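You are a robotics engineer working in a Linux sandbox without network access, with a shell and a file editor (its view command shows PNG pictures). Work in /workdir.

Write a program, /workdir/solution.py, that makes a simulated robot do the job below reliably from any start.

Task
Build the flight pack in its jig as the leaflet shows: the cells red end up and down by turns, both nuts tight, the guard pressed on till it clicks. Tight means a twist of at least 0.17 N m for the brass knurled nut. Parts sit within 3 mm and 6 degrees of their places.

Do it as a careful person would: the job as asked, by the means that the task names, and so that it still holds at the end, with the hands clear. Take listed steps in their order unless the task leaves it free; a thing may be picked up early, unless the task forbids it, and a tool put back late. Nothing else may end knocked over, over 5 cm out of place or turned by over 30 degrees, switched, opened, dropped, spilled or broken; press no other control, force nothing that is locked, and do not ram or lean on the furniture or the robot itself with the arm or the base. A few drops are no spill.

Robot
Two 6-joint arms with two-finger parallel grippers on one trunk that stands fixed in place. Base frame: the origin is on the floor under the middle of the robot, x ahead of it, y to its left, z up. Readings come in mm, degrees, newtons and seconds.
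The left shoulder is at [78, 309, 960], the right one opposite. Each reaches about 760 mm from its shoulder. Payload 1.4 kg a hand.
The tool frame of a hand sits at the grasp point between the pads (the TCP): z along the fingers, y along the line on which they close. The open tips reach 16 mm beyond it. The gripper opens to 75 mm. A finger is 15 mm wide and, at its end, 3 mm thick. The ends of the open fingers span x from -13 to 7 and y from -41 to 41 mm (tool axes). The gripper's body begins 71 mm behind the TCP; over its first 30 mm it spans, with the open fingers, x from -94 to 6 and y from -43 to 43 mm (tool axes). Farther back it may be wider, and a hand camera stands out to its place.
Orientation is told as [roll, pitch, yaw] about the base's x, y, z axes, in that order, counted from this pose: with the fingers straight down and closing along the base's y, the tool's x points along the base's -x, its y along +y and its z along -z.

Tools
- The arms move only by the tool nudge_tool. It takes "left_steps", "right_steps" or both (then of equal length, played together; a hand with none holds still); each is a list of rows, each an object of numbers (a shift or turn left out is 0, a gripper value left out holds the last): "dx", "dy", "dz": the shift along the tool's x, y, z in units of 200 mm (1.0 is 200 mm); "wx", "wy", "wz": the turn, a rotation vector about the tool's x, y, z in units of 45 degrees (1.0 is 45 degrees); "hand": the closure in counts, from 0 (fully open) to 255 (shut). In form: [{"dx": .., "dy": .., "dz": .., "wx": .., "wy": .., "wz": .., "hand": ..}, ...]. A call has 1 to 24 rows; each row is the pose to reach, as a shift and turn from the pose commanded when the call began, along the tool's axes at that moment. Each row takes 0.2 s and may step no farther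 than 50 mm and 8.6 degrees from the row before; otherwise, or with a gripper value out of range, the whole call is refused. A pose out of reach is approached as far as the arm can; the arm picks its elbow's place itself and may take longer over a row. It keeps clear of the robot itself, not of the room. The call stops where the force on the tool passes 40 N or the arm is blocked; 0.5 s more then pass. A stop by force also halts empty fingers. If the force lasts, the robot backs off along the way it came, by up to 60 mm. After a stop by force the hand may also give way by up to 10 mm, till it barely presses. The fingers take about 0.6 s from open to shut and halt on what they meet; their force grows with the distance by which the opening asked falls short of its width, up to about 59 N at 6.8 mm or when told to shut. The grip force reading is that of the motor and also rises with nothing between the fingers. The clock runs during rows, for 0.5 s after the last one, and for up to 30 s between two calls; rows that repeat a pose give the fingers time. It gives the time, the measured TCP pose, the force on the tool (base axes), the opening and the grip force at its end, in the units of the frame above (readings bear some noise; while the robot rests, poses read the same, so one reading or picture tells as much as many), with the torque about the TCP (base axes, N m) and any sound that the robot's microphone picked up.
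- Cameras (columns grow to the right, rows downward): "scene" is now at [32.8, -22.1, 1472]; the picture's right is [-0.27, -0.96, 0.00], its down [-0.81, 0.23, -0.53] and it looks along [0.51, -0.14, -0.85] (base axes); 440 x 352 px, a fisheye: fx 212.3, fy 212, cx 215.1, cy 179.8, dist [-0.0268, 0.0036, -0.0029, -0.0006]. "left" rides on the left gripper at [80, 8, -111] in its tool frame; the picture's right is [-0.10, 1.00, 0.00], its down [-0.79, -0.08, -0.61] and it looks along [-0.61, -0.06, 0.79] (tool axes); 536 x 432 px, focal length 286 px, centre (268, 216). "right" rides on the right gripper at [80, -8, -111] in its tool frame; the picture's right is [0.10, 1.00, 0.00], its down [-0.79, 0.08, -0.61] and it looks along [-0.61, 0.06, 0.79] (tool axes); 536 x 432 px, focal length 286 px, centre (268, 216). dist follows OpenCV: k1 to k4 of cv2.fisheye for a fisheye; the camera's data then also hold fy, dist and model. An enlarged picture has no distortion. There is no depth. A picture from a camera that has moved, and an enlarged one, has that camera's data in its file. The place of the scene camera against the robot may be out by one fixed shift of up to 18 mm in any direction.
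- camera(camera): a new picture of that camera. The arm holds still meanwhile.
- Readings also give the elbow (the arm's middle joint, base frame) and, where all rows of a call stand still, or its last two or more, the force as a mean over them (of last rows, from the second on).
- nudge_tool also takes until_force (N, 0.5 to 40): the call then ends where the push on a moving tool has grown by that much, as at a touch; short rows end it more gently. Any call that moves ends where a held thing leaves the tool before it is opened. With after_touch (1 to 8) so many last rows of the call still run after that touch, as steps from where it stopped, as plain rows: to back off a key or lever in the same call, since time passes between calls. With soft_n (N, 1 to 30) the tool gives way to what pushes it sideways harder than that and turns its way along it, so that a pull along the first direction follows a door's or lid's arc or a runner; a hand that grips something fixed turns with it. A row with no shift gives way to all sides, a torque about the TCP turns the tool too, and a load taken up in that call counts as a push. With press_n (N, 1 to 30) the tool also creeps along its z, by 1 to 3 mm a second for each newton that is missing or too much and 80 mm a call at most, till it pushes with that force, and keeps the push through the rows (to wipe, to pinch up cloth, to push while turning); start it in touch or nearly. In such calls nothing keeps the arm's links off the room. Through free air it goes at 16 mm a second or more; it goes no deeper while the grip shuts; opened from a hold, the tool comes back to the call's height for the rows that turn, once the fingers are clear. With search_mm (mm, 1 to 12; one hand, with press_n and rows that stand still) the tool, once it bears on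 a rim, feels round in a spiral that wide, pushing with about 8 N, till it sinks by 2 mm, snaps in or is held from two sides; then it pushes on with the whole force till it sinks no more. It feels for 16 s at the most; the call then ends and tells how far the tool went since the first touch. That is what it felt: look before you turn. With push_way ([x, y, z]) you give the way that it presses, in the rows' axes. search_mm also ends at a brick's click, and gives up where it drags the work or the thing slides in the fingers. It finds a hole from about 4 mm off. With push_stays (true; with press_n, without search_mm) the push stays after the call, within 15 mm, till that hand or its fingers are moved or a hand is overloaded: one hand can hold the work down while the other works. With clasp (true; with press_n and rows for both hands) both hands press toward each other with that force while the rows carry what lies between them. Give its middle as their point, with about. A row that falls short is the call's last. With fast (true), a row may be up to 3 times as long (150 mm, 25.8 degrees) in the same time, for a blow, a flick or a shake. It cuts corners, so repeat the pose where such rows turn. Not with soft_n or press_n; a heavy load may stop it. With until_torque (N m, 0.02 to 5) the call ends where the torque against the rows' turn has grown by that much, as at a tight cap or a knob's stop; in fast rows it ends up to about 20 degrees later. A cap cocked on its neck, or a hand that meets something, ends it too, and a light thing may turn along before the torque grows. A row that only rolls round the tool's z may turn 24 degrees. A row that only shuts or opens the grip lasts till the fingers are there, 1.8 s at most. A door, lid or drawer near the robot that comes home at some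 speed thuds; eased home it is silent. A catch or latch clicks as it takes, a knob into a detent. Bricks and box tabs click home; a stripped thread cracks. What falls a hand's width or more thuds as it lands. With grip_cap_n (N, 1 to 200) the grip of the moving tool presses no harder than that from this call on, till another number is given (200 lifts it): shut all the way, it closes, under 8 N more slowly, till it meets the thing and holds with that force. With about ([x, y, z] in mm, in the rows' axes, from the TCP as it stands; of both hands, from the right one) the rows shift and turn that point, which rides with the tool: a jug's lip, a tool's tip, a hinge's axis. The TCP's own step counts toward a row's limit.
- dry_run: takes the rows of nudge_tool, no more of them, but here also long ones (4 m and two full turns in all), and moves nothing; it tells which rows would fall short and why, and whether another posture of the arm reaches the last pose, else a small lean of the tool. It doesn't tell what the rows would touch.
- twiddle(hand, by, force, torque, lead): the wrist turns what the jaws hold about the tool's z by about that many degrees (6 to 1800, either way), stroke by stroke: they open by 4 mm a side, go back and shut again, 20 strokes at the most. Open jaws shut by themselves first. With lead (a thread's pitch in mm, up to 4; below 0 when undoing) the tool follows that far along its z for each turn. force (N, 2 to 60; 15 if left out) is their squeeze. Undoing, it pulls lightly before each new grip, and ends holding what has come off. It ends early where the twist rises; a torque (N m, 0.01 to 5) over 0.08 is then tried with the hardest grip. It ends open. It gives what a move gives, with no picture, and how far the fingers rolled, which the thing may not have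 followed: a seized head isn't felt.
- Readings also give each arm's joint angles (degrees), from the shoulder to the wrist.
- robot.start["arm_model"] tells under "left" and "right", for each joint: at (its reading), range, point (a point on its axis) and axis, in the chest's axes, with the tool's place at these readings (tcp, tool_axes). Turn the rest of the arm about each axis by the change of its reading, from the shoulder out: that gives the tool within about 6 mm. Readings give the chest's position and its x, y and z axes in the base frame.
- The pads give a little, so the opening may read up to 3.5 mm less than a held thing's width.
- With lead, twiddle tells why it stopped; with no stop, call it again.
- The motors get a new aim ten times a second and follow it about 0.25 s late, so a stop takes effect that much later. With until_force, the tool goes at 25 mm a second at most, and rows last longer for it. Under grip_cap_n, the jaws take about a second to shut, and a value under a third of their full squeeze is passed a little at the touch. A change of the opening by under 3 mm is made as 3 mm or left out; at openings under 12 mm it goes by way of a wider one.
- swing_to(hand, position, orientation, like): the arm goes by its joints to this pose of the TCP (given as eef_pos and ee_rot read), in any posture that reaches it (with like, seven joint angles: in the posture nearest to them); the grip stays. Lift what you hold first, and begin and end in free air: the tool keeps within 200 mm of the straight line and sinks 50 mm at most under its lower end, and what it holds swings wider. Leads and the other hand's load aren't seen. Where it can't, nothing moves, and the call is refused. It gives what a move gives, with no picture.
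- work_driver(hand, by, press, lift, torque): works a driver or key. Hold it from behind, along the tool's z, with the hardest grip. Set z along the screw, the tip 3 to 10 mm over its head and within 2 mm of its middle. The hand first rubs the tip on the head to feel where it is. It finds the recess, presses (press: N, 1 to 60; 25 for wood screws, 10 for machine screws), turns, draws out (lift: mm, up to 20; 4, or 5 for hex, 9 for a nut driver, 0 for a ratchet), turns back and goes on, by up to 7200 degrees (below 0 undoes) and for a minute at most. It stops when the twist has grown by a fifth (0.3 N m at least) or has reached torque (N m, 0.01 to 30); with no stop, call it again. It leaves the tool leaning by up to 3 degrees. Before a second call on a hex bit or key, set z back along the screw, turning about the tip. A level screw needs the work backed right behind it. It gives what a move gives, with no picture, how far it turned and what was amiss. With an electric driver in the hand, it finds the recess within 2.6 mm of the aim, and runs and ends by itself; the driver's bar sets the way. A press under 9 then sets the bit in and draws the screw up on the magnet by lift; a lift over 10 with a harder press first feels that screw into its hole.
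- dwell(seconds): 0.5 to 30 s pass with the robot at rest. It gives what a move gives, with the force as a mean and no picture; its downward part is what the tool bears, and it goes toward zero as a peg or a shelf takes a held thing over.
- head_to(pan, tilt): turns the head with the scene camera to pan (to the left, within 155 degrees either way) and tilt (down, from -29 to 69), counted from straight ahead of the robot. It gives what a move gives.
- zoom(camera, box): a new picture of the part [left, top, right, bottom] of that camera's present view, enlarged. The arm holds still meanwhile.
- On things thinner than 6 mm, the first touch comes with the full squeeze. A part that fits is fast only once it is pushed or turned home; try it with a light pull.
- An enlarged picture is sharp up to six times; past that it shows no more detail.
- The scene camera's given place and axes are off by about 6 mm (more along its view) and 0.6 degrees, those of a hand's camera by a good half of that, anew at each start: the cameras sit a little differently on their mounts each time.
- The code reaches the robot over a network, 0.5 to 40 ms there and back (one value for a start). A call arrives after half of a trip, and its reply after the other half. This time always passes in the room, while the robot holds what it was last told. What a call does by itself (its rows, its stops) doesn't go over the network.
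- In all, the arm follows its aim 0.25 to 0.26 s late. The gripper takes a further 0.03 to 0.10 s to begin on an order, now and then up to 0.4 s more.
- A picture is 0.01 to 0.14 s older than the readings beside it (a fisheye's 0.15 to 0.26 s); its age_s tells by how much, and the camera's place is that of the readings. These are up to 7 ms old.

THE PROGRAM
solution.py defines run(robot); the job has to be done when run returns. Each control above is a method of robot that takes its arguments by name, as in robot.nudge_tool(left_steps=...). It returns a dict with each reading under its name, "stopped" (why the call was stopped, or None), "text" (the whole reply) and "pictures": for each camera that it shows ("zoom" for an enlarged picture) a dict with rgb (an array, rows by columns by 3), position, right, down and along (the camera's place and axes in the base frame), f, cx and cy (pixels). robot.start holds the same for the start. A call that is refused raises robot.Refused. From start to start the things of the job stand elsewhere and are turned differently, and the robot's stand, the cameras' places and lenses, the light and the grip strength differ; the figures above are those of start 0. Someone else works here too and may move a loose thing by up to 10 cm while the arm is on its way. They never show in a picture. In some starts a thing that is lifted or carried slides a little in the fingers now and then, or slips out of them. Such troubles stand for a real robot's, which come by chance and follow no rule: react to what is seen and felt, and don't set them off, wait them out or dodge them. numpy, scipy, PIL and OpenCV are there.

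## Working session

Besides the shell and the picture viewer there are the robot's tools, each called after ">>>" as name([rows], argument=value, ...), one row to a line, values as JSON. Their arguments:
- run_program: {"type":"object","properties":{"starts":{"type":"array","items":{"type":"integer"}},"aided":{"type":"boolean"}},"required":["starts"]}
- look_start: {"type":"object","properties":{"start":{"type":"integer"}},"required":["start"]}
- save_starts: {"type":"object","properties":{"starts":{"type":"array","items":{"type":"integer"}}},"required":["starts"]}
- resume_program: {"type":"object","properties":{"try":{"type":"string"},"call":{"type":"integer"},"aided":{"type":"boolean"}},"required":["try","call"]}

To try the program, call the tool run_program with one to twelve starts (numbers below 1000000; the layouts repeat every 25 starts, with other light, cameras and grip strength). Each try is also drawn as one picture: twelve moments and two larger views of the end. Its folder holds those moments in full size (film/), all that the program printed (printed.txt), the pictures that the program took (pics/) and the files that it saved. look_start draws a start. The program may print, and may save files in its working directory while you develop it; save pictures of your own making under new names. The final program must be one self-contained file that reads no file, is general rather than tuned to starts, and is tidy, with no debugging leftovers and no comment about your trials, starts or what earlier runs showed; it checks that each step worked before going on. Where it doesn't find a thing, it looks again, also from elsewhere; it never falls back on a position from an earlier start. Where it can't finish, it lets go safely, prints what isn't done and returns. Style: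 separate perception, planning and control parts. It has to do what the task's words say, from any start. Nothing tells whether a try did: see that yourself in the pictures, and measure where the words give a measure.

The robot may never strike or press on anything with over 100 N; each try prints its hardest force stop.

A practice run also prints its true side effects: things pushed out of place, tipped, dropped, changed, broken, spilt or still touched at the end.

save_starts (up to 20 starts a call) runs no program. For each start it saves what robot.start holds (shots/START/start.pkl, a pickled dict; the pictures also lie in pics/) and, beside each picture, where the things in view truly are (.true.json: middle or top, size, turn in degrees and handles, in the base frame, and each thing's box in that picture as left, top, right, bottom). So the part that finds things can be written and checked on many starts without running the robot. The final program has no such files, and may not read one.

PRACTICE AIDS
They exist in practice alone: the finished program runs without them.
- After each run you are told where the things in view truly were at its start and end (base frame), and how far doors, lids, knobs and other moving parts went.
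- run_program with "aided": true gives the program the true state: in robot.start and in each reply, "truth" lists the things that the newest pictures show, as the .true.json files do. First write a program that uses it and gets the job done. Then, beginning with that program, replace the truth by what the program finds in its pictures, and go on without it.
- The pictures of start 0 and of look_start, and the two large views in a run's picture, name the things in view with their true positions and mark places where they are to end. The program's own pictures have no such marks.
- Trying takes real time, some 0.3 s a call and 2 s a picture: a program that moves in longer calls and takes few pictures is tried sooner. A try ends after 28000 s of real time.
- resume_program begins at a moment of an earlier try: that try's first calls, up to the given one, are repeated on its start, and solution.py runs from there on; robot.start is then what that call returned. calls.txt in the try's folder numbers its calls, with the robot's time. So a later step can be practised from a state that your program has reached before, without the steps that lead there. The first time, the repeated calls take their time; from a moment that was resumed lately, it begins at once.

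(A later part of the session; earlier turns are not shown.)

```bash
cd /workdir; cat src/g_scene.py src/g_track.py src/h_kin.py
```

```text
FLAT = spread((6, 6, 0.01), (0.01, 0.01, 6))
PROPPED = spread((6, 6, 0.5), (3, 4, 6))
GUIDED = spread((0.5, 0.5, 3), 3)


class Trouble(Exception):
    """A step did not work out as planned."""


def fisheye_pixels(picture, directions):
    """Where directions in a fisheye camera's axes show in its picture."""
    across = np.hypot(directions[:, 0], directions[:, 1])
    angle = np.arctan2(across, directions[:, 2])
    radius = angle * (1 + sum(k * angle ** (2 * i + 2) for i, k in enumerate(picture['dist'])))
    flat = directions[:, :2] * (radius / np.maximum(across, 1e-9))[:, None]
    return flat * (picture['f'], picture['fy']) + (picture['cx'], picture['cy'])


def zoom_box(pixels, size, least):
    """A box of the picture's proportions round some pixels, at least that wide and inside the picture."""
    size = np.asarray(size, float)
    low, high = np.clip(pixels.min(0), 0, size), np.clip(pixels.max(0), 0, size)
    half = size / 2 * min(1, max(((high - low) / size).max(), least / size[0]))
    middle = np.clip((low + high) / 2, half, size - half)
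    return [int(v) for v in np.r_[middle - half, middle + half]]


def support_plane(under, half):
    """Slopes and height of the lowest plane over some points and over the table, for a foot of these half sizes."""
    if not len(under):
        return np.zeros(3)
    under = np.vstack([under, box_points((-half[0], half[0]), (-half[1], half[1]), [0])])
    steepest = 0.4 if half[0] > 30 else 0.1
    return linprog([0, 0, 1], -np.c_[under[:, :2], np.ones(len(under))], -under[:, 2],
                   bounds=[(-steepest, steepest), (-0.1, 0.1), (0, None)]).x


def perches(body, eye, others):
    """The poses along a line of sight in which a body rests on other things; the last is that on the bare table."""
    axes, size = levelled(body.world[:3, :3]), body.shape.high - body.shape.low
    along = axes[:, np.argmax(size * (np.abs(axes[2]) < 0.5))]
    turn = rot(UP * np.arctan2(along[1], along[0]))
    half = np.abs(turn.T @ axes) @ size / 2
    points = np.vstack([np.zeros((0, 3))] + [other.skin for other in others])
    ray = (body.centre - eye) / (body.centre - eye)[2]

    def placed(height, slopes=(0, 0)):
        tipped = turn @ rot(np.arctan([slopes[1], -slopes[0], 0])) @ turn.T @ axes
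        return pose(eye + ray * (TABLE_Z + height + half[2] - eye[2]) - tipped @ body.shape.centre, tipped)

    found = []
    for height in np.arange(99, 2, -3.0) if others else []:
        under = (points - apply(placed(height), body.shape.centre) * (1, 1, 0) - UP * TABLE_Z) @ turn
        *slopes, level = support_plane(under[(np.abs(under[:, :2]) < half[:2] - 1).all(1)], half)
        if abs(level - height) < 1.8:
            found.append(placed(level, slopes))
    return found + [placed(0)]


def variants(body):
    """Poses that could be taken for a body's own from afar."""
    if body.name in ('nut', 'guard'):
        turns = [rot(UP * yaw) @ resting(body.name, rest)[:3, :3]
                 for rest in RESTS[body.name] for yaw in distinct_yaws(body.name, rest, 30)]
    else:
        flip = rot((np.pi, 0, 0) if body.name == 'cell' else (0, 0, np.pi))
        turns = [body.world[:3, :3], body.world[:3, :3] @ flip]
    return [pose(body.centre - axes @ body.shape.centre, axes) for axes in turns]


def grounded(body):
    """The pose of a body that has sunk straight down and lies flat on the table."""
    return perches(body, body.centre + UP * 500, [])[-1]


def is_propped(body, height=1.0):
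    return body.centre[2] > apply(grounded(body), body.shape.centre)[2] + height


class Scene:
    """What is known of the things on the table, and the head camera that looks at them."""

    LIKELY, SURE = 0.25, 0.5

    def __init__(self, robot):
        self.robot = robot
        self.bodies, self.walls, self.leaflet, self.front = [], [], None, None
        self.lens = self.head = self.camera = self.jig = self.rack = None
        self.stale = False

    def named(self, name):
        return [body for body in self.bodies if body.name == name]

    def loose(self, name=None):
        return [body for body in self.bodies
                if body.parent is None and body.name in STOCK and name in (None, body.name)]

    def lacks(self, name):
        return len(self.named(name)) < STOCK[name]

    def base_for(self, slot):
        """The frame that a slot is given in; the shell's place in the jig stands in for the shell till it is there."""
        if slot is SHELL_SLOT:
            return self.jig
        seated = [shell for shell in self.named('shell') if shell.parent is self.jig]
        return seated[0] if seated else Frame(SHELL_SLOT.local, self.jig)

    def aim_head(self, pan, tilt):
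        self.robot.head_to(pan=pan, tilt=tilt)
        self.robot.dwell(seconds=1)
        self.lens = self.robot.camera(camera='scene')['pictures']['scene']
        given = camera_pose(self.lens)
        self.head = Frame(pose(given[:3, 3]))
        self.camera = Frame(pose(axes=given[:3, :3]), self.head)

    def view(self, points, least=74):
        """An enlarged picture from the head that holds these points."""
        pixels = fisheye_pixels(self.lens, apply(inverse(self.camera.world), points))
        box = zoom_box(pixels, self.lens['rgb'].shape[1::-1], least)
        return View(self.robot.zoom(camera='scene', box=box)['pictures']['zoom'], self.camera)

    def close_view(self, body):
        return self.view(np.vstack([body.outline + shift for shift in box_points((-15, 15), (-15, 15), [0])]))

    def overview(self):
        """A map from enlarged pictures of the whole table."""
        return Map([self.view(np.array(box_points((340, 740), (y - 170, y + 170), [TABLE_Z])))
                    for y in (-330, 0, 330)])

    def settle(self, body, views, freedom, hiding=()):
        """Fits one body to the views and tells how well it is borne out, from 0 to 1."""
        bodies, parent = [*(b for b in self.bodies if b is not body), *hiding, body], body.parent
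        stand = Frame(pose(body.centre, rot(UP * yaw_of(body.world))))
        body.attach(stand)
        fit = Fit(views, [body], bodies, {stand: freedom}).coarse(14).refine(8, 5, 3, 2)
        body.attach(parent)
        share, count = fit.support(body)
        return share * min(1, count / 20) * agreement(body, views, bodies)

    def best_of(self, name, places, views, hiding=(), slide=True):
        """The body of that kind that the views bear out best near one of the places, and how well."""
        best = (0.0, None)
        for place in places:
            body = Body(name, SHAPES[name], place)
            seeing = [view for view in views if view.inside(view.project(body.centre), 0)] or views
            for body.local in perches(body, seeing[0].camera.world[:3, 3], self.bodies) if slide else [place]:
                propped = is_propped(body) or name == 'board'
                quality = self.settle(body, views, GUIDED if not slide else PROPPED if propped else FLAT, hiding)
                quality *= 0.88 if propped and slide else 1
                quality *= 1 if body.world[2, 2] > 0.7 or name == 'cell' else 0.92
                if quality > best[0]:
                    best = (quality, Body(name, body.shape, body.local))
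        return best

    def rough_finds(self, name, chart, hiding=()):
        """Bodies of that kind that a map suggests, with how well they are borne out."""
        found = []
        for rest in RESTS.get(name, [UPRIGHT])[:2 if name in ('nut', 'guard') else 3]:
            yaws = distinct_yaws(name, rest, 5 if SHAPES[name].high[0] > 30 else 12)
            candidates = chart.candidates(SHAPES[name], resting(name, rest), yaws, 3)
            found += [self.best_of(name, [place], chart.views, hiding, name in STOCK)
                      for score, place in candidates if score > 0.7 * candidates[0][0]]
        return sorted((find for find in found if find[0] > 0.08), key=lambda find: -find[0])

    def find(self, name, chart, hints=(), hiding=()):
        """Adds the best supported new part of that kind, if any; the head looks closely at each likely place."""
        best = (self.LIKELY, None)
        for place in hints:
            views = [self.close_view(Body(name, SHAPES[name], place))]
            best = max(best, self.best_of(name, [place], views, slide=False), key=lambda find: find[0])
        tried = []
        for _, body in self.rough_finds(name, chart, hiding) if best[0] < self.SURE else []:
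            if len(tried) < 3 and all(np.linalg.norm(body.centre - centre) > 8 for centre in tried):
                tried.append(body.centre)
                views = chart.views if hiding else [self.close_view(body)]
                best = max(best, self.best_of(name, variants(body), views, hiding), key=lambda find: find[0])
                if best[0] > self.SURE:
                    break
        if best[1] is not None:
            self.bodies.append(best[1])
            chart.explain([best[1]])
        return best[1]

    def fill_rack(self, views):
        """A cell for each hole of the rack that shows one, the right way up."""
        cells = [Body('cell', SHAPES['cell'], self.rack.world @ pose((x, y, 4))) for x, y in RACK_HOLES]
        self.bodies += cells
        scores = {}
        for cell in cells:
            options = [cell.local @ resting('cell', rest) for rest in (UPRIGHT, OVER)]
            both = []
            for cell.local in options:
                both.append(agreement(cell, views, self.bodies))
            cell.local, scores[cell] = options[int(np.argmax(both))], max(both)
            if scores[cell] < 0.3:
                self.bodies.remove(cell)
        while len(self.named('cell')) > STOCK['cell']:
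            self.bodies.remove(min(self.loose('cell'), key=scores.get))

    def take_stock(self, chart, slot=None):
        """Finds all loose parts anew, also in the slot at hand; one that the head cannot see keeps its place."""
        before = self.loose()
        self.bodies = [body for body in self.bodies if body not in before]
        self.fill_rack(chart.views)
        chart.explain(self.bodies)
        for name in STOCK:
            hints = []
            if slot is not None and slot.name == name:
                place = self.base_for(slot).world @ slot.local
                hints = [shifted(place, UP * height) for height in (0, slot.entry / 2, slot.entry)]
            while self.lacks(name) and self.find(name, chart, hints):
                hints = []
        for body in before:
            if self.lacks(body.name) and self.is_hidden(body) and (slot is None or slot.name != body.name):
                self.bodies.append(body)
        for board in self.loose('board'):
            others = [body for body in self.bodies if body is not board]
            places = perches(board, self.camera.world[:3, 3], others)
            if board.local[2, 3] < TABLE_Z + 30:
                board.local = next(place for place in places if place[2, 3] < TABLE_Z + 30)
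        self.stale = False

    def is_hidden(self, body):
        eye = self.camera.world[:3, 3]
        rays = body.skin - eye
        return np.mean(cast(self.bodies, eye, unit(rays))[0] < np.linalg.norm(rays, axis=1) - 5) > 0.5

    def survey(self, pan, tilt):
        """Finds the fixtures, the parts and the edges of the room, and corrects the head camera's height and tilt."""
        self.aim_head(pan, tilt)
        self.bodies, chart = [], self.overview()
        for name in ('jig', 'rack', 'stand'):
            found = [body for quality, body in self.rough_finds(name, chart)[:1] if quality > self.LIKELY]
            self.bodies += found
            chart.explain(found)
        if not (self.named('jig') and self.named('rack')):
            raise Trouble('the jig or the rack was not found')
        self.jig, self.rack = self.bodies[:2]
        self.take_stock(chart)
        self.adjust(chart.views)
        self.find_room(chart)

    def adjust(self, views):
        free = {self.head: spread((0.01, 0.01, 12), (0.6, 0.6, 0.01))}
        for body in self.bodies:
            if body.name == 'cell' and body.lies_on(self.rack):
                body.attach(self.rack)
            else:
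                free[body] = lying_spread((PROPPED if is_propped(body) else FLAT) * (3, 3, 1, 1, 1, 1), body.world)
        Fit(views, self.bodies, self.bodies, free).refine(5, 3, 2, 2)
        for cell in self.named('cell'):
            cell.attach(None)

    def find_room(self, chart):
        """The walls of the corner and the leaflet show as dark lines where they meet the table."""
        jig = self.jig.world[:3, 3]
        self.walls = [chart.dark_line(jig, way * DEG, np.arange(280, 500, 2.5), 260, [0], [way * 6.5])
                      for way in (-45, 45)]
        foot = chart.dark_line(jig, 0, np.arange(90, 240, 2.0), 430, np.arange(-6, 6.1) * DEG, np.arange(-40, 41, 10))
        self.leaflet = Body('leaflet', SHAPES['leaflet'], foot @ flat_pose(0, 0, 0, -90 * DEG))
        self.front = chart.front_edge(jig)
class Tracker:
    """Follows a hand and the part that it works on in new pictures; the things nearby serve as marks."""

    SEEN = 0.3
    SEATED = spread((0.4, 0.4, 0.25), (0.6, 0.3, 0.3))
    RESTING = spread((0.6, 0.6, 0.05), (0.05, 0.05, 0.2))

    def __init__(self, scene):
        self.scene = scene

    def place_camera(self, arm):
        """Finds how the hand camera sits on its mount, from the open fingers."""
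        wide = arm.wide_view()
        tips = apply(arm.tool.world, box_points((-20, 8), (-50, 50), (-15, 18)))
        ends = [body for body in arm.fingers if body.shape.high[2] > -20]
        fit = Fit([wide, *arm.close_views(wide, tips)], ends, arm.bodies, {arm.camera: spread((2.5, 2.5, 5), 0.3)})
        return fit.refine(16, 10, 5, 3, 2)

    def place_hand(self, arm):
        """Finds a hand's pose from all the things that its camera shows."""
        things = self.scene.bodies
        fit = Fit([arm.wide_view()], things, things + arm.bodies, {arm.tool: arm.tool_spread()})
        fit.coarse(60).refine(16, 10, 6, 3, 2)
        shares, counts = np.array([fit.support(body) for body in things]).T
        if shares @ counts < self.SEEN * max(counts.sum(), 100):
            raise Trouble(f'the {arm.side} camera does not show what it should')
        arm.learn(fit.covariance(arm.tool))
        return fit

    def is_seen(self, fit, body, least_count=12):
        share, count = fit.support(body)
        return share > self.SEEN or count < least_count

    def observe(self, arm, part, focus, freedom, head=True):
        """Fits the hand, the part and the marks to new pictures of the focus points."""
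        middle, before, bodies = focus.mean(0), part.local, self.scene.bodies + arm.bodies
        marks = [body for body in self.scene.bodies
                 if body is not part and np.linalg.norm(body.outline - middle, axis=1).min() < 170]
        free = {body: lying_spread(self.RESTING, body.world) if body.home is None else self.SEATED for body in marks}
        free.update({arm.tool: arm.tool_spread() * 1.5, part: freedom})
        views = [arm.wide_view()] + ([self.scene.view(focus)] if head else [])
        fit = Fit(views, [part, *marks], bodies, free).refine(12, 7, 3)
        views += arm.close_views(views[0], focus)
        if not self.is_seen(fit.refine(5, 3, 2), part):
            part.local = before
            Fit(views, [part], bodies, {part: freedom * 6}).coarse(25).refine(16, 10, 6)
            fit = Fit(views, [part, *marks], bodies, free).refine(7, 5, 3, 2)
            if not self.is_seen(fit, part):
                part.local = before
                raise Trouble(f'the {part.name} is not where it should be')
        arm.learn(fit.covariance(arm.tool))
        self.scene.stale |= not all(self.is_seen(fit, body, 60) for body in marks if body.parent is None)
        return fit

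    def in_rack(self, part):
        return part.name == 'cell' and part.lies_on(self.scene.rack)

    def locate(self, arm, part):
        """The first look from above at a loose part, which also tells whether it lies on something."""
        before, in_rack = Body(part.name, part.shape, part.world), self.in_rack(part)
        self.observe(arm, part, part.outline, lying_spread(FLAT / 2, part.world) if in_rack else spread(3, 3))
        if not in_rack and not is_propped(part, 4):
            part.local = grounded(part)
        if np.linalg.norm(part.outline - before.outline, axis=1).max() > 16:
            raise Trouble(f'the {part.name} has moved')

    def follow(self, arm, part):
        """A later look at a loose part."""
        flat = self.in_rack(part) or not is_propped(part)
        freedom = lying_spread(FLAT / 5, part.world) if flat else spread(1, 1)
        self.observe(arm, part, part.outline, freedom, head=not flat)

    def look_for(self, arm, name):
        """Searches a hand camera's view for the parts of a kind that are missing."""
        chart = Map(self.place_hand(arm).views)
        chart.explain(self.scene.bodies + arm.bodies)
        while self.scene.lacks(name) and self.scene.find(name, chart, hiding=arm.bodies):
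            pass

    def misplaced(self):
        """The parts of the pack that the head does not see where they were put."""
        pack = [body for body in self.scene.bodies if body.home is not None]
        view = self.scene.view(np.vstack([body.outline for body in pack]))
        fit = Fit([view], pack, self.scene.bodies, {body: self.SEATED * 3 for body in pack}).refine(8, 5, 3, 2)
        return [body for body in pack if not self.is_seen(fit, body, 30)
                or (np.abs(twist_between(body.home, body.local)) > spread(3, 6)).any()]
# ======================================================================================
# Planning
# ======================================================================================

MOVING_JOINTS = [0, 1, 3, 4, 5, 6]


def skew(v):
    return np.array([[0, -v[2], v[1]], [v[2], 0, -v[0]], [-v[1], v[0], 0]])


class Kinematics:
    """Forward and inverse kinematics of one arm, in the terms of its readings."""

    def __init__(self, start, side):
        model = start['arm_model'][side]
        chest = pose(start['chest position'], orthonormal(np.array(start['chest axes']).T))
        self.zero = np.array(model['at'])[MOVING_JOINTS] * DEG
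        self.limits = np.array(model['range'])[MOVING_JOINTS] * DEG
        self.points = apply(chest, np.array(model['point'])[MOVING_JOINTS])
        self.axes = unit(np.array(model['axis'])[MOVING_JOINTS] @ chest[:3, :3].T)
        self.tool = chest @ pose(model['tcp'], orthonormal(np.array(model['tool_axes']).T))
        tool, points, axes = self.chain(np.array([0, 0, 90, 90, 90, 0]) * DEG)
        self.base = points[0]
        self.signs = np.sign([axes[0, 2], axes[4, 0], axes[5, 2]])
        wrist = np.r_[points[5, :2], points[4, 2]]
        self.wrist = apply(inverse(tool), wrist)
        self.shoulder = np.array([points[1, 0] - self.base[0], points[1, 2]])
        self.upper = points[2, 2] - points[1, 2]
        fore = points[3] - points[2]
        self.fore, self.fore_angle = np.hypot(fore[0], fore[2]), np.arctan2(fore[0], fore[2])
        self.link = points[3, 2] - wrist[2]

    def chain(self, q):
        t, points, axes = np.eye(4), [], []
        for point, axis, angle in zip(self.points, self.axes, q - self.zero):
            points.append(apply(t, point))
            axes.append(t[:3, :3] @ axis)
            k = skew(axis)
            turn = np.eye(3) + np.sin(angle) * k + (1 - np.cos(angle)) * k @ k
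            t = t @ pose(point - turn @ point, turn)
        return t @ self.tool, np.array(points), np.array(axes)

    def forward(self, q):
        return self.chain(q)[0]

    def jacobian(self, q):
        """Shift and turn of the tool along the base axes for each joint."""
        tool, points, axes = self.chain(q)
        return np.vstack([np.cross(axes, tool[:3, 3] - points).T, axes.T])

    def solve(self, tools):
        """Joint angles for one or many tool poses, and the angle left to the nearest limit."""
        axes = tools[..., :3, :3]
        wrist = tools[..., :3, 3] + axes @ self.wrist
        dx, dy = wrist[..., 0] - self.base[0], wrist[..., 1] - self.base[1]
        swing = np.arctan2(dy, dx)
        m = axes @ FINGERS_DOWN
        c, s = np.cos(swing)[..., None], np.sin(swing)[..., None]
        row0, row1 = c * m[..., 0, :] + s * m[..., 1, :], c * m[..., 1, :] - s * m[..., 0, :]
        pitch = np.arctan2(row0[..., 2], m[..., 2, 2])
        side = np.arcsin(np.clip(-row1[..., 2], -1, 1))
        roll = np.arctan2(row1[..., 0], row1[..., 1])
        r = np.hypot(dx, dy) + self.link * np.sin(pitch) - self.shoulder[0]
        z = wrist[..., 2] + self.link * np.cos(pitch) - self.shoulder[1]
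        cosine = (r * r + z * z - self.upper ** 2 - self.fore ** 2) / (2 * self.upper * self.fore)
        bend = np.arccos(np.clip(cosine, -1, 1))
        q2 = np.arctan2(r, z) - np.arctan2(self.fore * np.sin(bend), self.upper + self.fore * np.cos(bend))
        q3 = bend - self.fore_angle + np.pi / 2
        q = np.stack([self.signs[0] * swing, q2, q3, pitch + np.pi - q2 - q3, np.pi / 2 + self.signs[1] * side,
                      self.signs[2] * roll], -1)
        room = np.minimum(q - self.limits[:, 0], self.limits[:, 1] - q).min(-1)
        return q, np.minimum(room, np.where(cosine < 1, (bend - 14 * DEG) / 2, 1 - cosine - 7 * DEG))

    def exact(self, tool):
        q = self.solve(tool)[0]
        for _ in range(2):
            at = self.forward(q)
            miss = np.r_[tool[:3, 3] - at[:3, 3], 200 * rotvec(tool[:3, :3] @ at[:3, :3].T)]
            j = self.jacobian(q) * np.repeat([1, 200], 3)[:, None]
            q = q + np.linalg.solve(j.T @ j + 20 * np.eye(6), j.T @ miss)
        return q



    def fused(self, angles, tool):
        """The posture that suits both the rounded joint readings and the rounded pose reading."""
        scale = 1 / spread(0.1, 0.04)
        j = self.jacobian(angles) * scale[:, None]
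        miss = displacement(self.forward(angles), tool) * scale
        return angles + np.linalg.solve(j.T @ j + np.eye(6) / (0.04 * DEG) ** 2, j.T @ miss)
```

```bash
cd /workdir; cat src/i_plan.py
```

```text
TIP = np.array([0.0, 0.0, 10.0])
TIP_CORNERS = np.array([[6.2, 0, 16], [-5.8, 0, 16], [-26.5, 0, -12.8]])
FULL_OPENING = 75.0
LEAST_ROOM = 5 * DEG
LEAST_GAP = 1.2
LIFT = 30.0
REGRASP_COST = 3.0


class Surroundings:
    """Tells how far the gripper and what it holds stay from the things on the table and from the room."""

    FAR = 40.0
    FINGERS = FINGER_HULLS[1]
    FINGER_CORNERS = np.vstack([hull.corners for hull in FINGERS])
    PALM_CORNERS = np.vstack([hull.corners for hull in PALM_HULLS])

    def __init__(self, scene, without=(), extra=()):
        bodies = [body for body in [*scene.bodies, scene.leaflet, *extra] if body not in without]
        self.points = np.vstack([body.skin for body in bodies]).astype(np.float32)
        self.walls = np.array([-inverse(wall)[0] for wall in scene.walls])

    def near(self, frame, low, high):
        local = (self.points - frame[:3, 3].astype(np.float32)) @ frame[:3, :3].astype(np.float32)
        return local[((local > low - self.FAR) & (local < high + self.FAR)).all(1)]

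    def from_walls(self, points):
        return (points @ self.walls[:, :3].T + self.walls[:, 3]).min()

    def from_hulls(self, hulls, points):
        return min((points @ hull.planes[:, :3].T + hull.planes[:, 3]).max(1).min(initial=self.FAR) for hull in hulls)

    def gripper(self, tool, opening):
        """The bulky parts behind the fingers are given a wider berth."""
        local = self.near(tool, np.array([-100, -66, -200]), np.array([100, 66, 16]))
        folded = np.c_[local[:, 0], np.abs(local[:, 1]) - opening / 2, local[:, 2]]
        fingers = self.FINGER_CORNERS + (0, opening / 2, 0)
        bulk = apply(tool, np.vstack([self.PALM_CORNERS, fingers[16:], fingers[16:] * (1, -1, 1)]))
        tips = apply(tool, np.vstack([fingers[:8], fingers[:8] * (1, -1, 1)]))
        bulk_gap = min(self.from_hulls(PALM_HULLS, local), bulk[:, 2].min() - TABLE_Z, self.from_walls(bulk))
        return min(self.from_hulls(self.FINGERS, folded), self.from_walls(tips), bulk_gap - 4)

    def part(self, shape, place):
        local = self.near(place, shape.low, shape.high)
        gap = self.FAR
        for p in shape.solids:
            out = np.abs(local - (p.x, p.y, (p.z0 + p.z1) / 2)) - (p.hx, p.hy, (p.z1 - p.z0) / 2)
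            if p.round:
                out = np.c_[np.hypot(local[:, 0] - p.x, local[:, 1] - p.y) - p.r, out[:, 2]]
            gap = (np.linalg.norm(np.maximum(out, 0), axis=1) + np.minimum(out.max(1), 0)).min(initial=gap)
        return min(gap, self.from_walls(apply(place, shape.corners)))

    def travel(self, tool, opening, held):
        """Clearance in free flight, where the table counts as well."""
        gap = min(self.gripper(tool, opening), lowest_corner(tool, TIP_CORNERS) - TABLE_Z)
        if held is not None:
            place = tool @ held.local
            gap = min(gap, self.part(held.shape, place), apply(place, held.shape.corners)[:, 2].min() - TABLE_Z)
        return gap


def lowest_corner(poses, corners):
    return poses[..., 2, 3] + (poses[..., 2, :3] @ corners.T).min(-1)


class Grasps:
    """The ways to hold a kind of part: tool poses in its frame, its width between the fingers, and a cost."""

    def __init__(self, spots, turns, leans=range(-50, 51, 5), backs=(0,)):
        """Spots give where the fingertips go and what that costs; turns give the closing way and the width."""
        rows = []
        for (*point, cost), (turn, width), lean, back in itertools.product(spots, turns.items(), leans, backs):
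            axes = rot(UP * turn * DEG) @ rot((0, lean * DEG, 0)) @ FINGERS_DOWN
            rows.append((pose(point - axes @ (TIP + UP * back), axes), width, cost + 0.2 * back))
        self.holds, self.widths, self.costs = map(np.array, zip(*rows))


def bar_spots(heights):
    return [(x, 0, z, (x / 45) ** 2 + cost) for x in (-72, *range(-60, 61, 15), 72) for z, cost in heights.items()]


ANY_LEAN = range(-180, 180, 5)
FLAT_BAR_GRASPS = Grasps(bar_spots({7.8: 0, 9.6: 0.3, 11.5: 1.5}), {0: 27, 180: 27})
GRASPS = dict(
    shell=Grasps(bar_spots({18.5: 0, 21: 0.3})[2:-2], {0: 27, 180: 27}), spacer=FLAT_BAR_GRASPS, cover=FLAT_BAR_GRASPS,
    board=Grasps([(CONNECTOR_X, 0, 9.8, 0), (CONNECTOR_X, 0, 11.8, 0.3)], {0: 13.2, 90: 21, 180: 13.2, 270: 21}),
    cell=Grasps([(0, 0, 53, 0), (0, 0, 12, 0)], {0: 18}, ANY_LEAN, (0, 2.5)),
    nut=Grasps([(0, 0, 9.5, 0), (0, 0, 11, 0.2)], {0: 22.6}, ANY_LEAN),
    guard=Grasps([(0, 0, 9, 0), (0, 0, 11, 0.2)], {0: 13.2, 90: 20.8, 180: 13.2, 270: 20.8}, ANY_LEAN))


def spins(name, round_count=36):
    """The turns about its own z that leave a kind of part looking the same."""
    count = SYMMETRY[name] or round_count
    return np.array([flat_pose(0, 0, 0, 2 * np.pi * k / count) for k in range(count)])


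def reach_costs(arm, tools, rise):
    """Infinite where the arm cannot hold the tool so; low for an upright hand and joints far from their ends."""
    costs = np.full(tools.shape[:-2], np.inf)
    sound = (tools[..., 2, 2] < -0.4) & (np.abs(tools[..., 2, 1]) < 0.2)
    sound[sound] = ((lowest_corner(tools[sound], TIP_CORNERS) > TABLE_Z + 0.9)
                    & (lowest_corner(tools[sound], Surroundings.PALM_CORNERS) > TABLE_Z + 5))
    tools = tools[sound]
    lean = np.arccos(np.minimum(-tools[:, 2, 2], 1)) / (42 * DEG)
    tools[:, :3, 3] -= arm.errors.base_shift
    room = arm.kin.solve(tools)[1]
    tools[:, 2, 3] += rise
    room = np.minimum(room, arm.kin.solve(tools)[1])
    cost = 3 * np.maximum(0, 1 - room / (20 * DEG)) ** 2 + lean ** 4 + 0.5 * lean ** 2
    costs[sound] = np.where(room > LEAST_ROOM, cost, np.inf)
    return costs


class Stop:
    """A place where a part is taken or left, how far the hand must rise over it, and how much its costs weigh."""

    def __init__(self, name, place, rise, around, weight=1.0):
        self.name, self.place, self.rise, self.around, self.weight = name, place, rise, around, weight
        self.gaps, self.reach = {}, {}

    def tools(self, picks=slice(None)):
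        return (self.place @ spins(self.name))[None] @ GRASPS[self.name].holds[picks, None]

    def reach_costs(self, arm):
        if arm not in self.reach:
            self.reach[arm] = self.weight * reach_costs(arm, self.tools(), self.rise)
        return self.reach[arm]

    def clearance(self, grasp, spin):
        """The gripper's clearance on the way down, and the opening that gives the most of it."""
        if (grasp, spin) not in self.gaps:
            tool, width = self.tools([grasp])[0, spin], GRASPS[self.name].widths[grasp]
            options = []
            for play in (9.0, 6.0, 3.5):
                gap = play
                for height in np.linspace(0, self.rise, 4):
                    gap = min(gap, self.around.gripper(shifted(tool, UP * height), width + 2 * play))
                    if gap < LEAST_GAP:
                        break
                options.append((gap, width + 2 * play))
                if gap >= 0.7 * play or gap < -7:
                    break
            self.gaps[grasp, spin] = max(options)
        return self.gaps[grasp, spin]

    def best_spin(self, arm, grasp):
        """The cheapest of the part's like-looking turns for a grasp: cost, tool pose and opening."""
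        best, costs = (np.inf, None, None), self.reach_costs(arm)[grasp]
        for spin in np.argsort(costs):
            if costs[spin] >= best[0]:
                break
            gap, opening = self.clearance(grasp, spin)
            cost = costs[spin] + self.weight * 2.5 * max(0, 1 - gap / 6) ** 2
            if gap >= LEAST_GAP and cost < best[0]:
                best = (cost, self.tools([grasp])[0, spin], opening)
        return best

    def least_costs(self, arms):
        """For each arm and grasp, the cost as far as reach alone tells."""
        return np.array([self.reach_costs(arm).min(1) for arm in arms])

    def full_costs(self, arms):
        return np.array([[self.best_spin(arm, k)[0] for k in range(len(GRASPS[self.name].holds))] for arm in arms])


class Transfer:
    """One arm takes a part with one grasp and leaves it elsewhere."""

    def __init__(self, arm, grasp, cost, source, target):
        self.arm, self.grasp, self.cost, self.source, self.target = arm, grasp, cost, source, target
        self.part = self.slot = None
        self.width = GRASPS[target.name].widths[grasp]
        _, take_tool, self.take_opening = source.best_spin(arm, grasp)
        _, leave_tool, self.leave_opening = target.best_spin(arm, grasp)
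        self.hold = inverse(source.place) @ take_tool
        self.place = leave_tool @ inverse(self.hold)


def plan_transfer(arms, source, target, extra=0.0, limit=np.inf):
    """The cheapest way to move a part between two stops with one grasp, or None; extra costs go by arm and grasp."""
    own = GRASPS[source.name].costs + np.array([[0.25 * arm.parked] for arm in arms]) + extra
    bounds = own + source.least_costs(arms) + target.least_costs(arms)
    best = None
    for side, grasp in zip(*np.unravel_index(np.argsort(bounds, axis=None), bounds.shape)):
        if bounds[side, grasp] >= limit:
            break
        cost = own[side, grasp] + source.best_spin(arms[side], grasp)[0]
        if cost < limit:
            cost += target.best_spin(arms[side], grasp)[0]
        if cost < limit:
            best, limit = Transfer(arms[side], grasp, cost, source, target), cost
    return best


def clear_rise(scene, part):
    """How far a part has to be lifted to come free of what is round it."""
    others = Surroundings(scene, [part])
    return next((rise for rise in np.arange(LIFT, 90, 10)
                 if others.part(part.shape, shifted(part.world, UP * (rise - 8))) > 0.5), 90)


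def table_stops(scene, part, count, random):
    """Free places on the table where a part could be put down, with room for the fingers round it."""
    around, jig = Surroundings(scene, [part]), shifted(scene.jig.world, (18, 0, 0))
    rests, stops = [rest for rest in RESTS[part.name] if rest != OVER or part.name == 'cell'], []
    for _ in range(40 * count):
        x, y, yaw = random.uniform((scene.front, -520, 0), (620, 520, 2 * np.pi))
        place = flat_pose(x, y, TABLE_Z, yaw) @ resting(part.name, rests[len(stops) % len(rests)])
        corners = apply(place, part.shape.corners)
        off_jig = (np.abs(apply(inverse(jig), corners)[:, :2]) - (130, 78)).max(1).min() > 0
        if corners[:, 0].min() > scene.front + 20 and off_jig and around.part(part.shape, place) > 24:
            stops.append(Stop(part.name, place, LIFT, around))
            if len(stops) == count:
                break
    return stops


def plan_by_way_of(arms, source, stops, goal, extra=0.0, limit=np.inf):
    """The first transfer of the cheapest way to a goal with one to three stops on the table, or None."""
    own = GRASPS[source.name].costs + REGRASP_COST
    there = np.array([stop.least_costs(arms) for stop in stops], np.float32)
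    holding = goal.full_costs(arms)
    for _ in range(3):
        onward = (there + own + holding).min((1, 2))
        holding = np.minimum(holding, (there + onward[:, None, None]).min(0))
    onward = np.minimum(onward, 50)
    bounds = (there + source.full_costs(arms) + extra).min((1, 2)) + onward
    best = None
    for k in np.argsort(bounds)[:30]:
        if bounds[k] >= limit:
            break
        plan = plan_transfer(arms, source, stops[k], extra, limit - onward[k])
        check = plan and plan_transfer(arms, stops[k], goal)
        if plan:
            plan.cost += check.cost + REGRASP_COST if check else onward[k] + 1
            if plan.cost < limit:
                best, limit = plan, plan.cost
    return best


class Pull:
    """Shut fingertips go down behind one end of a flat bar and swing that end round toward the arm."""

    TIP_HEIGHT, START_GAP = 1.5, 11.0

    def __init__(self, arm, part, contact, angle, axes):
        self.arm, self.part, self.contact, self.angle, self.axes = arm, part, np.array(contact), angle, axes
        self.cost, self.slot = np.inf, None

    def places(self):
        """Friction makes the bar turn about a point beyond its middle."""
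        x, y = self.contact
        pivot = pose((x - np.sign(x) * np.hypot(x, self.part.shape.high[0]), 0, 0))
        angles = -np.sign(x * y) * np.arange(0, self.angle + 0.01, 3 * DEG)
        return np.array([self.part.world @ pivot @ flat_pose(0, 0, 0, angle) @ inverse(pivot) for angle in angles])

    def tools(self):
        """Tool poses from a start clear of the bar; the finger's front edge bears on the bar's far top edge."""
        edge = np.r_[self.contact, self.part.shape.high[2]]
        start = apply(self.part.world, edge + (0, np.sign(edge[1]) * self.START_GAP, 0))
        points = np.array([start, *(apply(place, edge) for place in self.places())])
        way = self.axes[:, 2]
        corners = points + way * (TABLE_Z + self.TIP_HEIGHT - points[:, 2:]) / way[2]
        return np.array([pose(corner - self.axes @ TIP_CORNERS[0], self.axes) for corner in corners])


def plan_pull(arms, part, scene, goal):
    """The pull that leaves a bar where it is easiest to go on with it, or None."""
    around, with_part = Surroundings(scene, [part]), Surroundings(scene)
    holding, options = goal.full_costs(arms), []
    for x, y, angle in box_points((-70, -52, 52, 70), (-13.5, 13.5), np.array([30, 45, 60, 75]) * DEG):
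        places = Pull(None, part, (x, y), angle, None).places()
        onward = 0
        for place in places[[-3, -1]]:
            there = Stop(part.name, place, LIFT, around).least_costs(arms) + GRASPS[part.name].costs
            onward = max(onward, min((there + holding).min(), there.min() + REGRASP_COST + 4))
        crowding = max(0, 6 - min(around.part(part.shape, place) for place in places[2::2]))
        at_edge = apply(places[-1], part.shape.corners)[:, 0].min() < scene.front + 30
        for arm, turn, lean in box_points(arms, (-20, 0, 20), range(20, 51, 5)) if not at_edge else []:
            way = apply(part.world, (x, y, 0)) - arm.kin.base
            axes = rot(UP * (np.arctan2(way[1], way[0]) + turn * DEG)) @ rot((0, -lean * DEG, 0)) @ FINGERS_DOWN
            pull = Pull(arm, part, (x, y), angle, axes)
            if np.isfinite(onward):
                reach = reach_costs(arm, pull.tools()[[0, -1]], LIFT).max()
                pull.cost = onward + 0.6 * reach + crowding + 2 * angle + abs(turn) / 40
                options.append(pull)
    for pull in sorted(options, key=lambda pull: pull.cost)[:300]:
        tools = pull.tools()
        descent = [with_part.gripper(shifted(tools[0], UP * height), 0) for height in (0, LIFT / 2, LIFT)]
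        if np.isfinite(pull.cost) and min(descent) > 2 and min(around.gripper(tool, 0) for tool in tools[::2]) > 3:
            return pull
    return None


def plan_put_down(arm, scene, random):
    """A near, free place on the table that suits the grip on a held part, and the opening to let go of it with."""
    part, options = arm.held, []
    for stop in table_stops(scene, part, 300, random):
        places = stop.place @ spins(part.name)
        costs = reach_costs(arm, places @ inverse(part.local), LIFT)
        costs += np.linalg.norm(stop.place[:3, 3] - part.centre) / 100
        options.append((costs.min(), places[costs.argmin()], stop.around))
    for cost, place, around in sorted(options, key=lambda option: option[0]):
        if np.isfinite(cost) and around.gripper(place @ inverse(part.local), arm.opening + 14) > 3:
            return place, arm.opening + 14
    raise Trouble(f'no place to put the {part.name} down')


class Planner:
    """Chooses the next move toward filling a slot: the part itself, a new grasp on it, or something in its way."""

    FAIR_COST = 9.0

    def __init__(self, scene, arms):
        self.scene, self.arms = scene, arms
        self.random = np.random.default_rng(0)
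        self.doubts = {name: np.zeros((len(arms), len(grasps.holds))) for name, grasps in GRASPS.items()}

    def distrust(self, plan):
        """Makes grasps like one that failed a little dearer."""
        if isinstance(plan, Pull):
            return
        holds = GRASPS[plan.part.name].holds
        apart = ((holds - holds[plan.grasp])[:, :3] ** 2 / (0.15, 0.15, 0.15, 400)).sum((1, 2))
        self.doubts[plan.part.name][self.arms.index(plan.arm)] += np.exp(-apart)

    def source(self, part):
        return Stop(part.name, part.world, clear_rise(self.scene, part), Surroundings(self.scene))

    def goal(self, part, slot):
        place = self.scene.base_for(slot).world @ slot.local
        return Stop(part.name, place, slot.rise, Surroundings(self.scene, [part], [Body(part.name, part.shape, place)]), 1.5)

    def by_table(self, part, source, goal, limit=np.inf):
        stops = table_stops(self.scene, part, 250, self.random)
        return plan_by_way_of(self.arms, source, stops, goal, self.doubts[part.name], limit)

    def aside(self, part):
        """A move that takes a part out of the way, to where it will be easy to fetch."""
        source = self.source(part)
        plan = self.by_table(part, source, self.goal(part, next(slot for slot in SLOTS if slot.name == part.name)))
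        for stop in table_stops(self.scene, part, 40, self.random) if plan is None else []:
            plan = plan or plan_transfer(self.arms, source, stop, self.doubts[part.name])
        if plan:
            plan.part = part
        return plan

    def onward(self, parts, slot):
        """The cheapest move that brings one of the parts to the slot, or nearer to it."""
        best, limit = None, np.inf
        ends = {part: (self.source(part), self.goal(part, slot)) for part in parts}
        for part in parts:
            plan = plan_transfer(self.arms, *ends[part], self.doubts[part.name], limit)
            if plan:
                plan.part, plan.slot, best, limit = part, slot, plan, plan.cost
        for part in sorted(parts, key=lambda part: -part.world[2, 2] * slot.local[2, 2])[:3]:
            plan = self.by_table(part, *ends[part], limit) if limit > self.FAIR_COST else None
            if plan:
                plan.part, best, limit = part, plan, plan.cost
        if limit > self.FAIR_COST + 3 and slot.name in ('spacer', 'cover') and not is_propped(parts[0]):
            pull = plan_pull(self.arms, parts[0], self.scene, ends[parts[0]][1])
            best = pull if pull and pull.cost < limit + 3 else best
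        return best

    def next_move(self, slot):
        loose, parts = self.scene.loose(), self.scene.loose(slot.name)
        if not parts:
            raise Trouble(f'no {slot.name} was found')
        parts = [part for part in parts if part.lies_on(self.scene.jig)] or parts
        for body in loose:
            if body not in parts and any(body.lies_on(under) for under in [self.scene.jig, *parts]):
                plan = self.aside(body)
                if plan:
                    return plan
        plan = self.onward(parts, slot)
        gaps = {body: Surroundings(self.scene, [b for b in self.scene.bodies if b is not body]).part(part.shape, part.world)
                for part in parts[:1] for body in loose if body not in parts and plan is None}
        for body in sorted(gaps, key=gaps.get):
            plan = plan or (self.aside(body) if gaps[body] < Surroundings.FAR else None)
        if plan is None:
            raise Trouble(f'no way to move the {slot.name}')
        return plan


class Stroke:
    """The turn that an arm gives a nut on its post with one grip, clockwise from above."""

    OPENING = 36.0
    STEP, LONGEST = 5 * DEG, 170 * DEG
    HOLDS = Grasps([(0, 0, 12.5, 0)], {0: 23}, range(-55, 56, 5)).holds

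    def __init__(self, arm, nut, hold, start, span):
        self.arm, self.nut, self.hold, self.start, self.span = arm, nut, hold, start, span

    def tool(self, angle, lift=0.0):
        return flat_pose(*(self.nut.world[:3, 3] + UP * lift), self.start - angle) @ self.hold

    def angles(self, end):
        return np.linspace(0, end, int(end / (8 * DEG)) + 2)

    def turned(self):
        """How far the hand has turned since the stroke's start."""
        return wrap(self.start - yaw_of(self.arm.tool.world @ inverse(self.hold)) - self.span / 2) + self.span / 2


def plan_stroke(arms, nut, around):
    """The longest stroke for a nut on its post, with the hand not leaning more than need be."""
    best, best_worth = None, -np.inf
    seat = apply(nut.parent.world, (nut.local[0, 3], 0, COVER_TOP))
    turns = np.array([flat_pose(*seat, yaw) for yaw in np.arange(0, 2 * np.pi - 0.01, Stroke.STEP)])
    for hold in Stroke.HOLDS:
        tools = turns @ hold
        clear = np.array([around.gripper(tool, Stroke.OPENING) > 2 for tool in tools])
        for arm in arms:
            span = -Stroke.STEP
            for k, fits in enumerate(np.tile(clear & (reach_costs(arm, tools, 16) < 4), 2)):
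                span = min(span + Stroke.STEP, Stroke.LONGEST) if fits else -Stroke.STEP
                worth = np.log(max(span, 0.01)) - 0.8 * np.arccos(-hold[2, 2]) - 0.05 * arm.parked
                if span > 25 * DEG and worth > best_worth:
                    best, best_worth = Stroke(arm, nut, hold, k * Stroke.STEP, span), worth
    if best is None:
        raise Trouble('the nut is out of reach')
    return best


def raised_posture(kin, q, level, tuck, held):
    """The posture with the elbow bent further and the shoulder tipped back till hand and part are above a level."""
    for lift in np.arange(0, 50, 2) * DEG:
        out = q + np.array([0, -lift - tuck / 2, tuck, lift - tuck / 2, 0, 0])
        out = np.clip(out, kin.limits[:, 0] + LEAST_ROOM, kin.limits[:, 1] - LEAST_ROOM)
        tool = kin.forward(out)
        lowest = lowest_corner(tool, TIP_CORNERS)
        if held is not None:
            lowest = min(lowest, apply(tool @ held.local, held.shape.corners)[:, 2].min())
        if lowest >= TABLE_Z + level:
            break
    return out


def leg_clearance(arm, around, a, b, wanted):
    """How much the clearance along a straight leg in joint space falls short of what is wanted at each end."""
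    count = int(np.abs((b - a) * (500, 500, 450, 300, 260, 130)).sum() / 14) + 2
    shortfall = 0.0
    start, end = arm.error_at(a), arm.error_at(b)
    for share in np.linspace(0, 1, count):
        tool = displaced(arm.kin.forward(a + (b - a) * share), start + (end - start) * share)
        need = min(wanted[0] + 4 * count * share, wanted[1] + 4 * count * (1 - share), TRAVEL_GAP)
        shortfall = max(shortfall, need - around.travel(tool, arm.opening, arm.held))
        if shortfall > 12:
            break
    return shortfall


TRAVEL_GAP = 20.0


def plan_route(arm, around, goal):
    """Postures that take the arm to a goal posture clear of everything, as low and direct as may be."""
    ends = [arm.q, goal]
    gaps = [min(around.travel(arm.true_tool(q), arm.opening, arm.held) - 3, TRAVEL_GAP) for q in ends]
    if leg_clearance(arm, around, *ends, gaps) <= 0:
        return [goal]
    routes = []
    for level, tucks in itertools.product((45, 75, 105, 130, 160, 200), ((0, 0), (20, 0), (0, 20), (30, 30))):
        vias = [raised_posture(arm.kin, q, level, tuck * DEG, arm.held) for q, tuck in zip(ends, tucks)]
        shortfall = leg_clearance(arm, around, *vias, (TRAVEL_GAP, TRAVEL_GAP))
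        if shortfall <= 12:
            shortfall = max(shortfall, *(leg_clearance(arm, around, q, via, (gap, TRAVEL_GAP))
                                         for q, via, gap in zip(ends, vias, gaps)))
        if shortfall <= 0:
            return [*vias, goal]
        routes.append((shortfall, [*vias, goal]))
    shortfall, route = min(routes, key=lambda item: item[0])
    if shortfall > 12:
        raise Trouble('no clear way for the arm')
    return route
```

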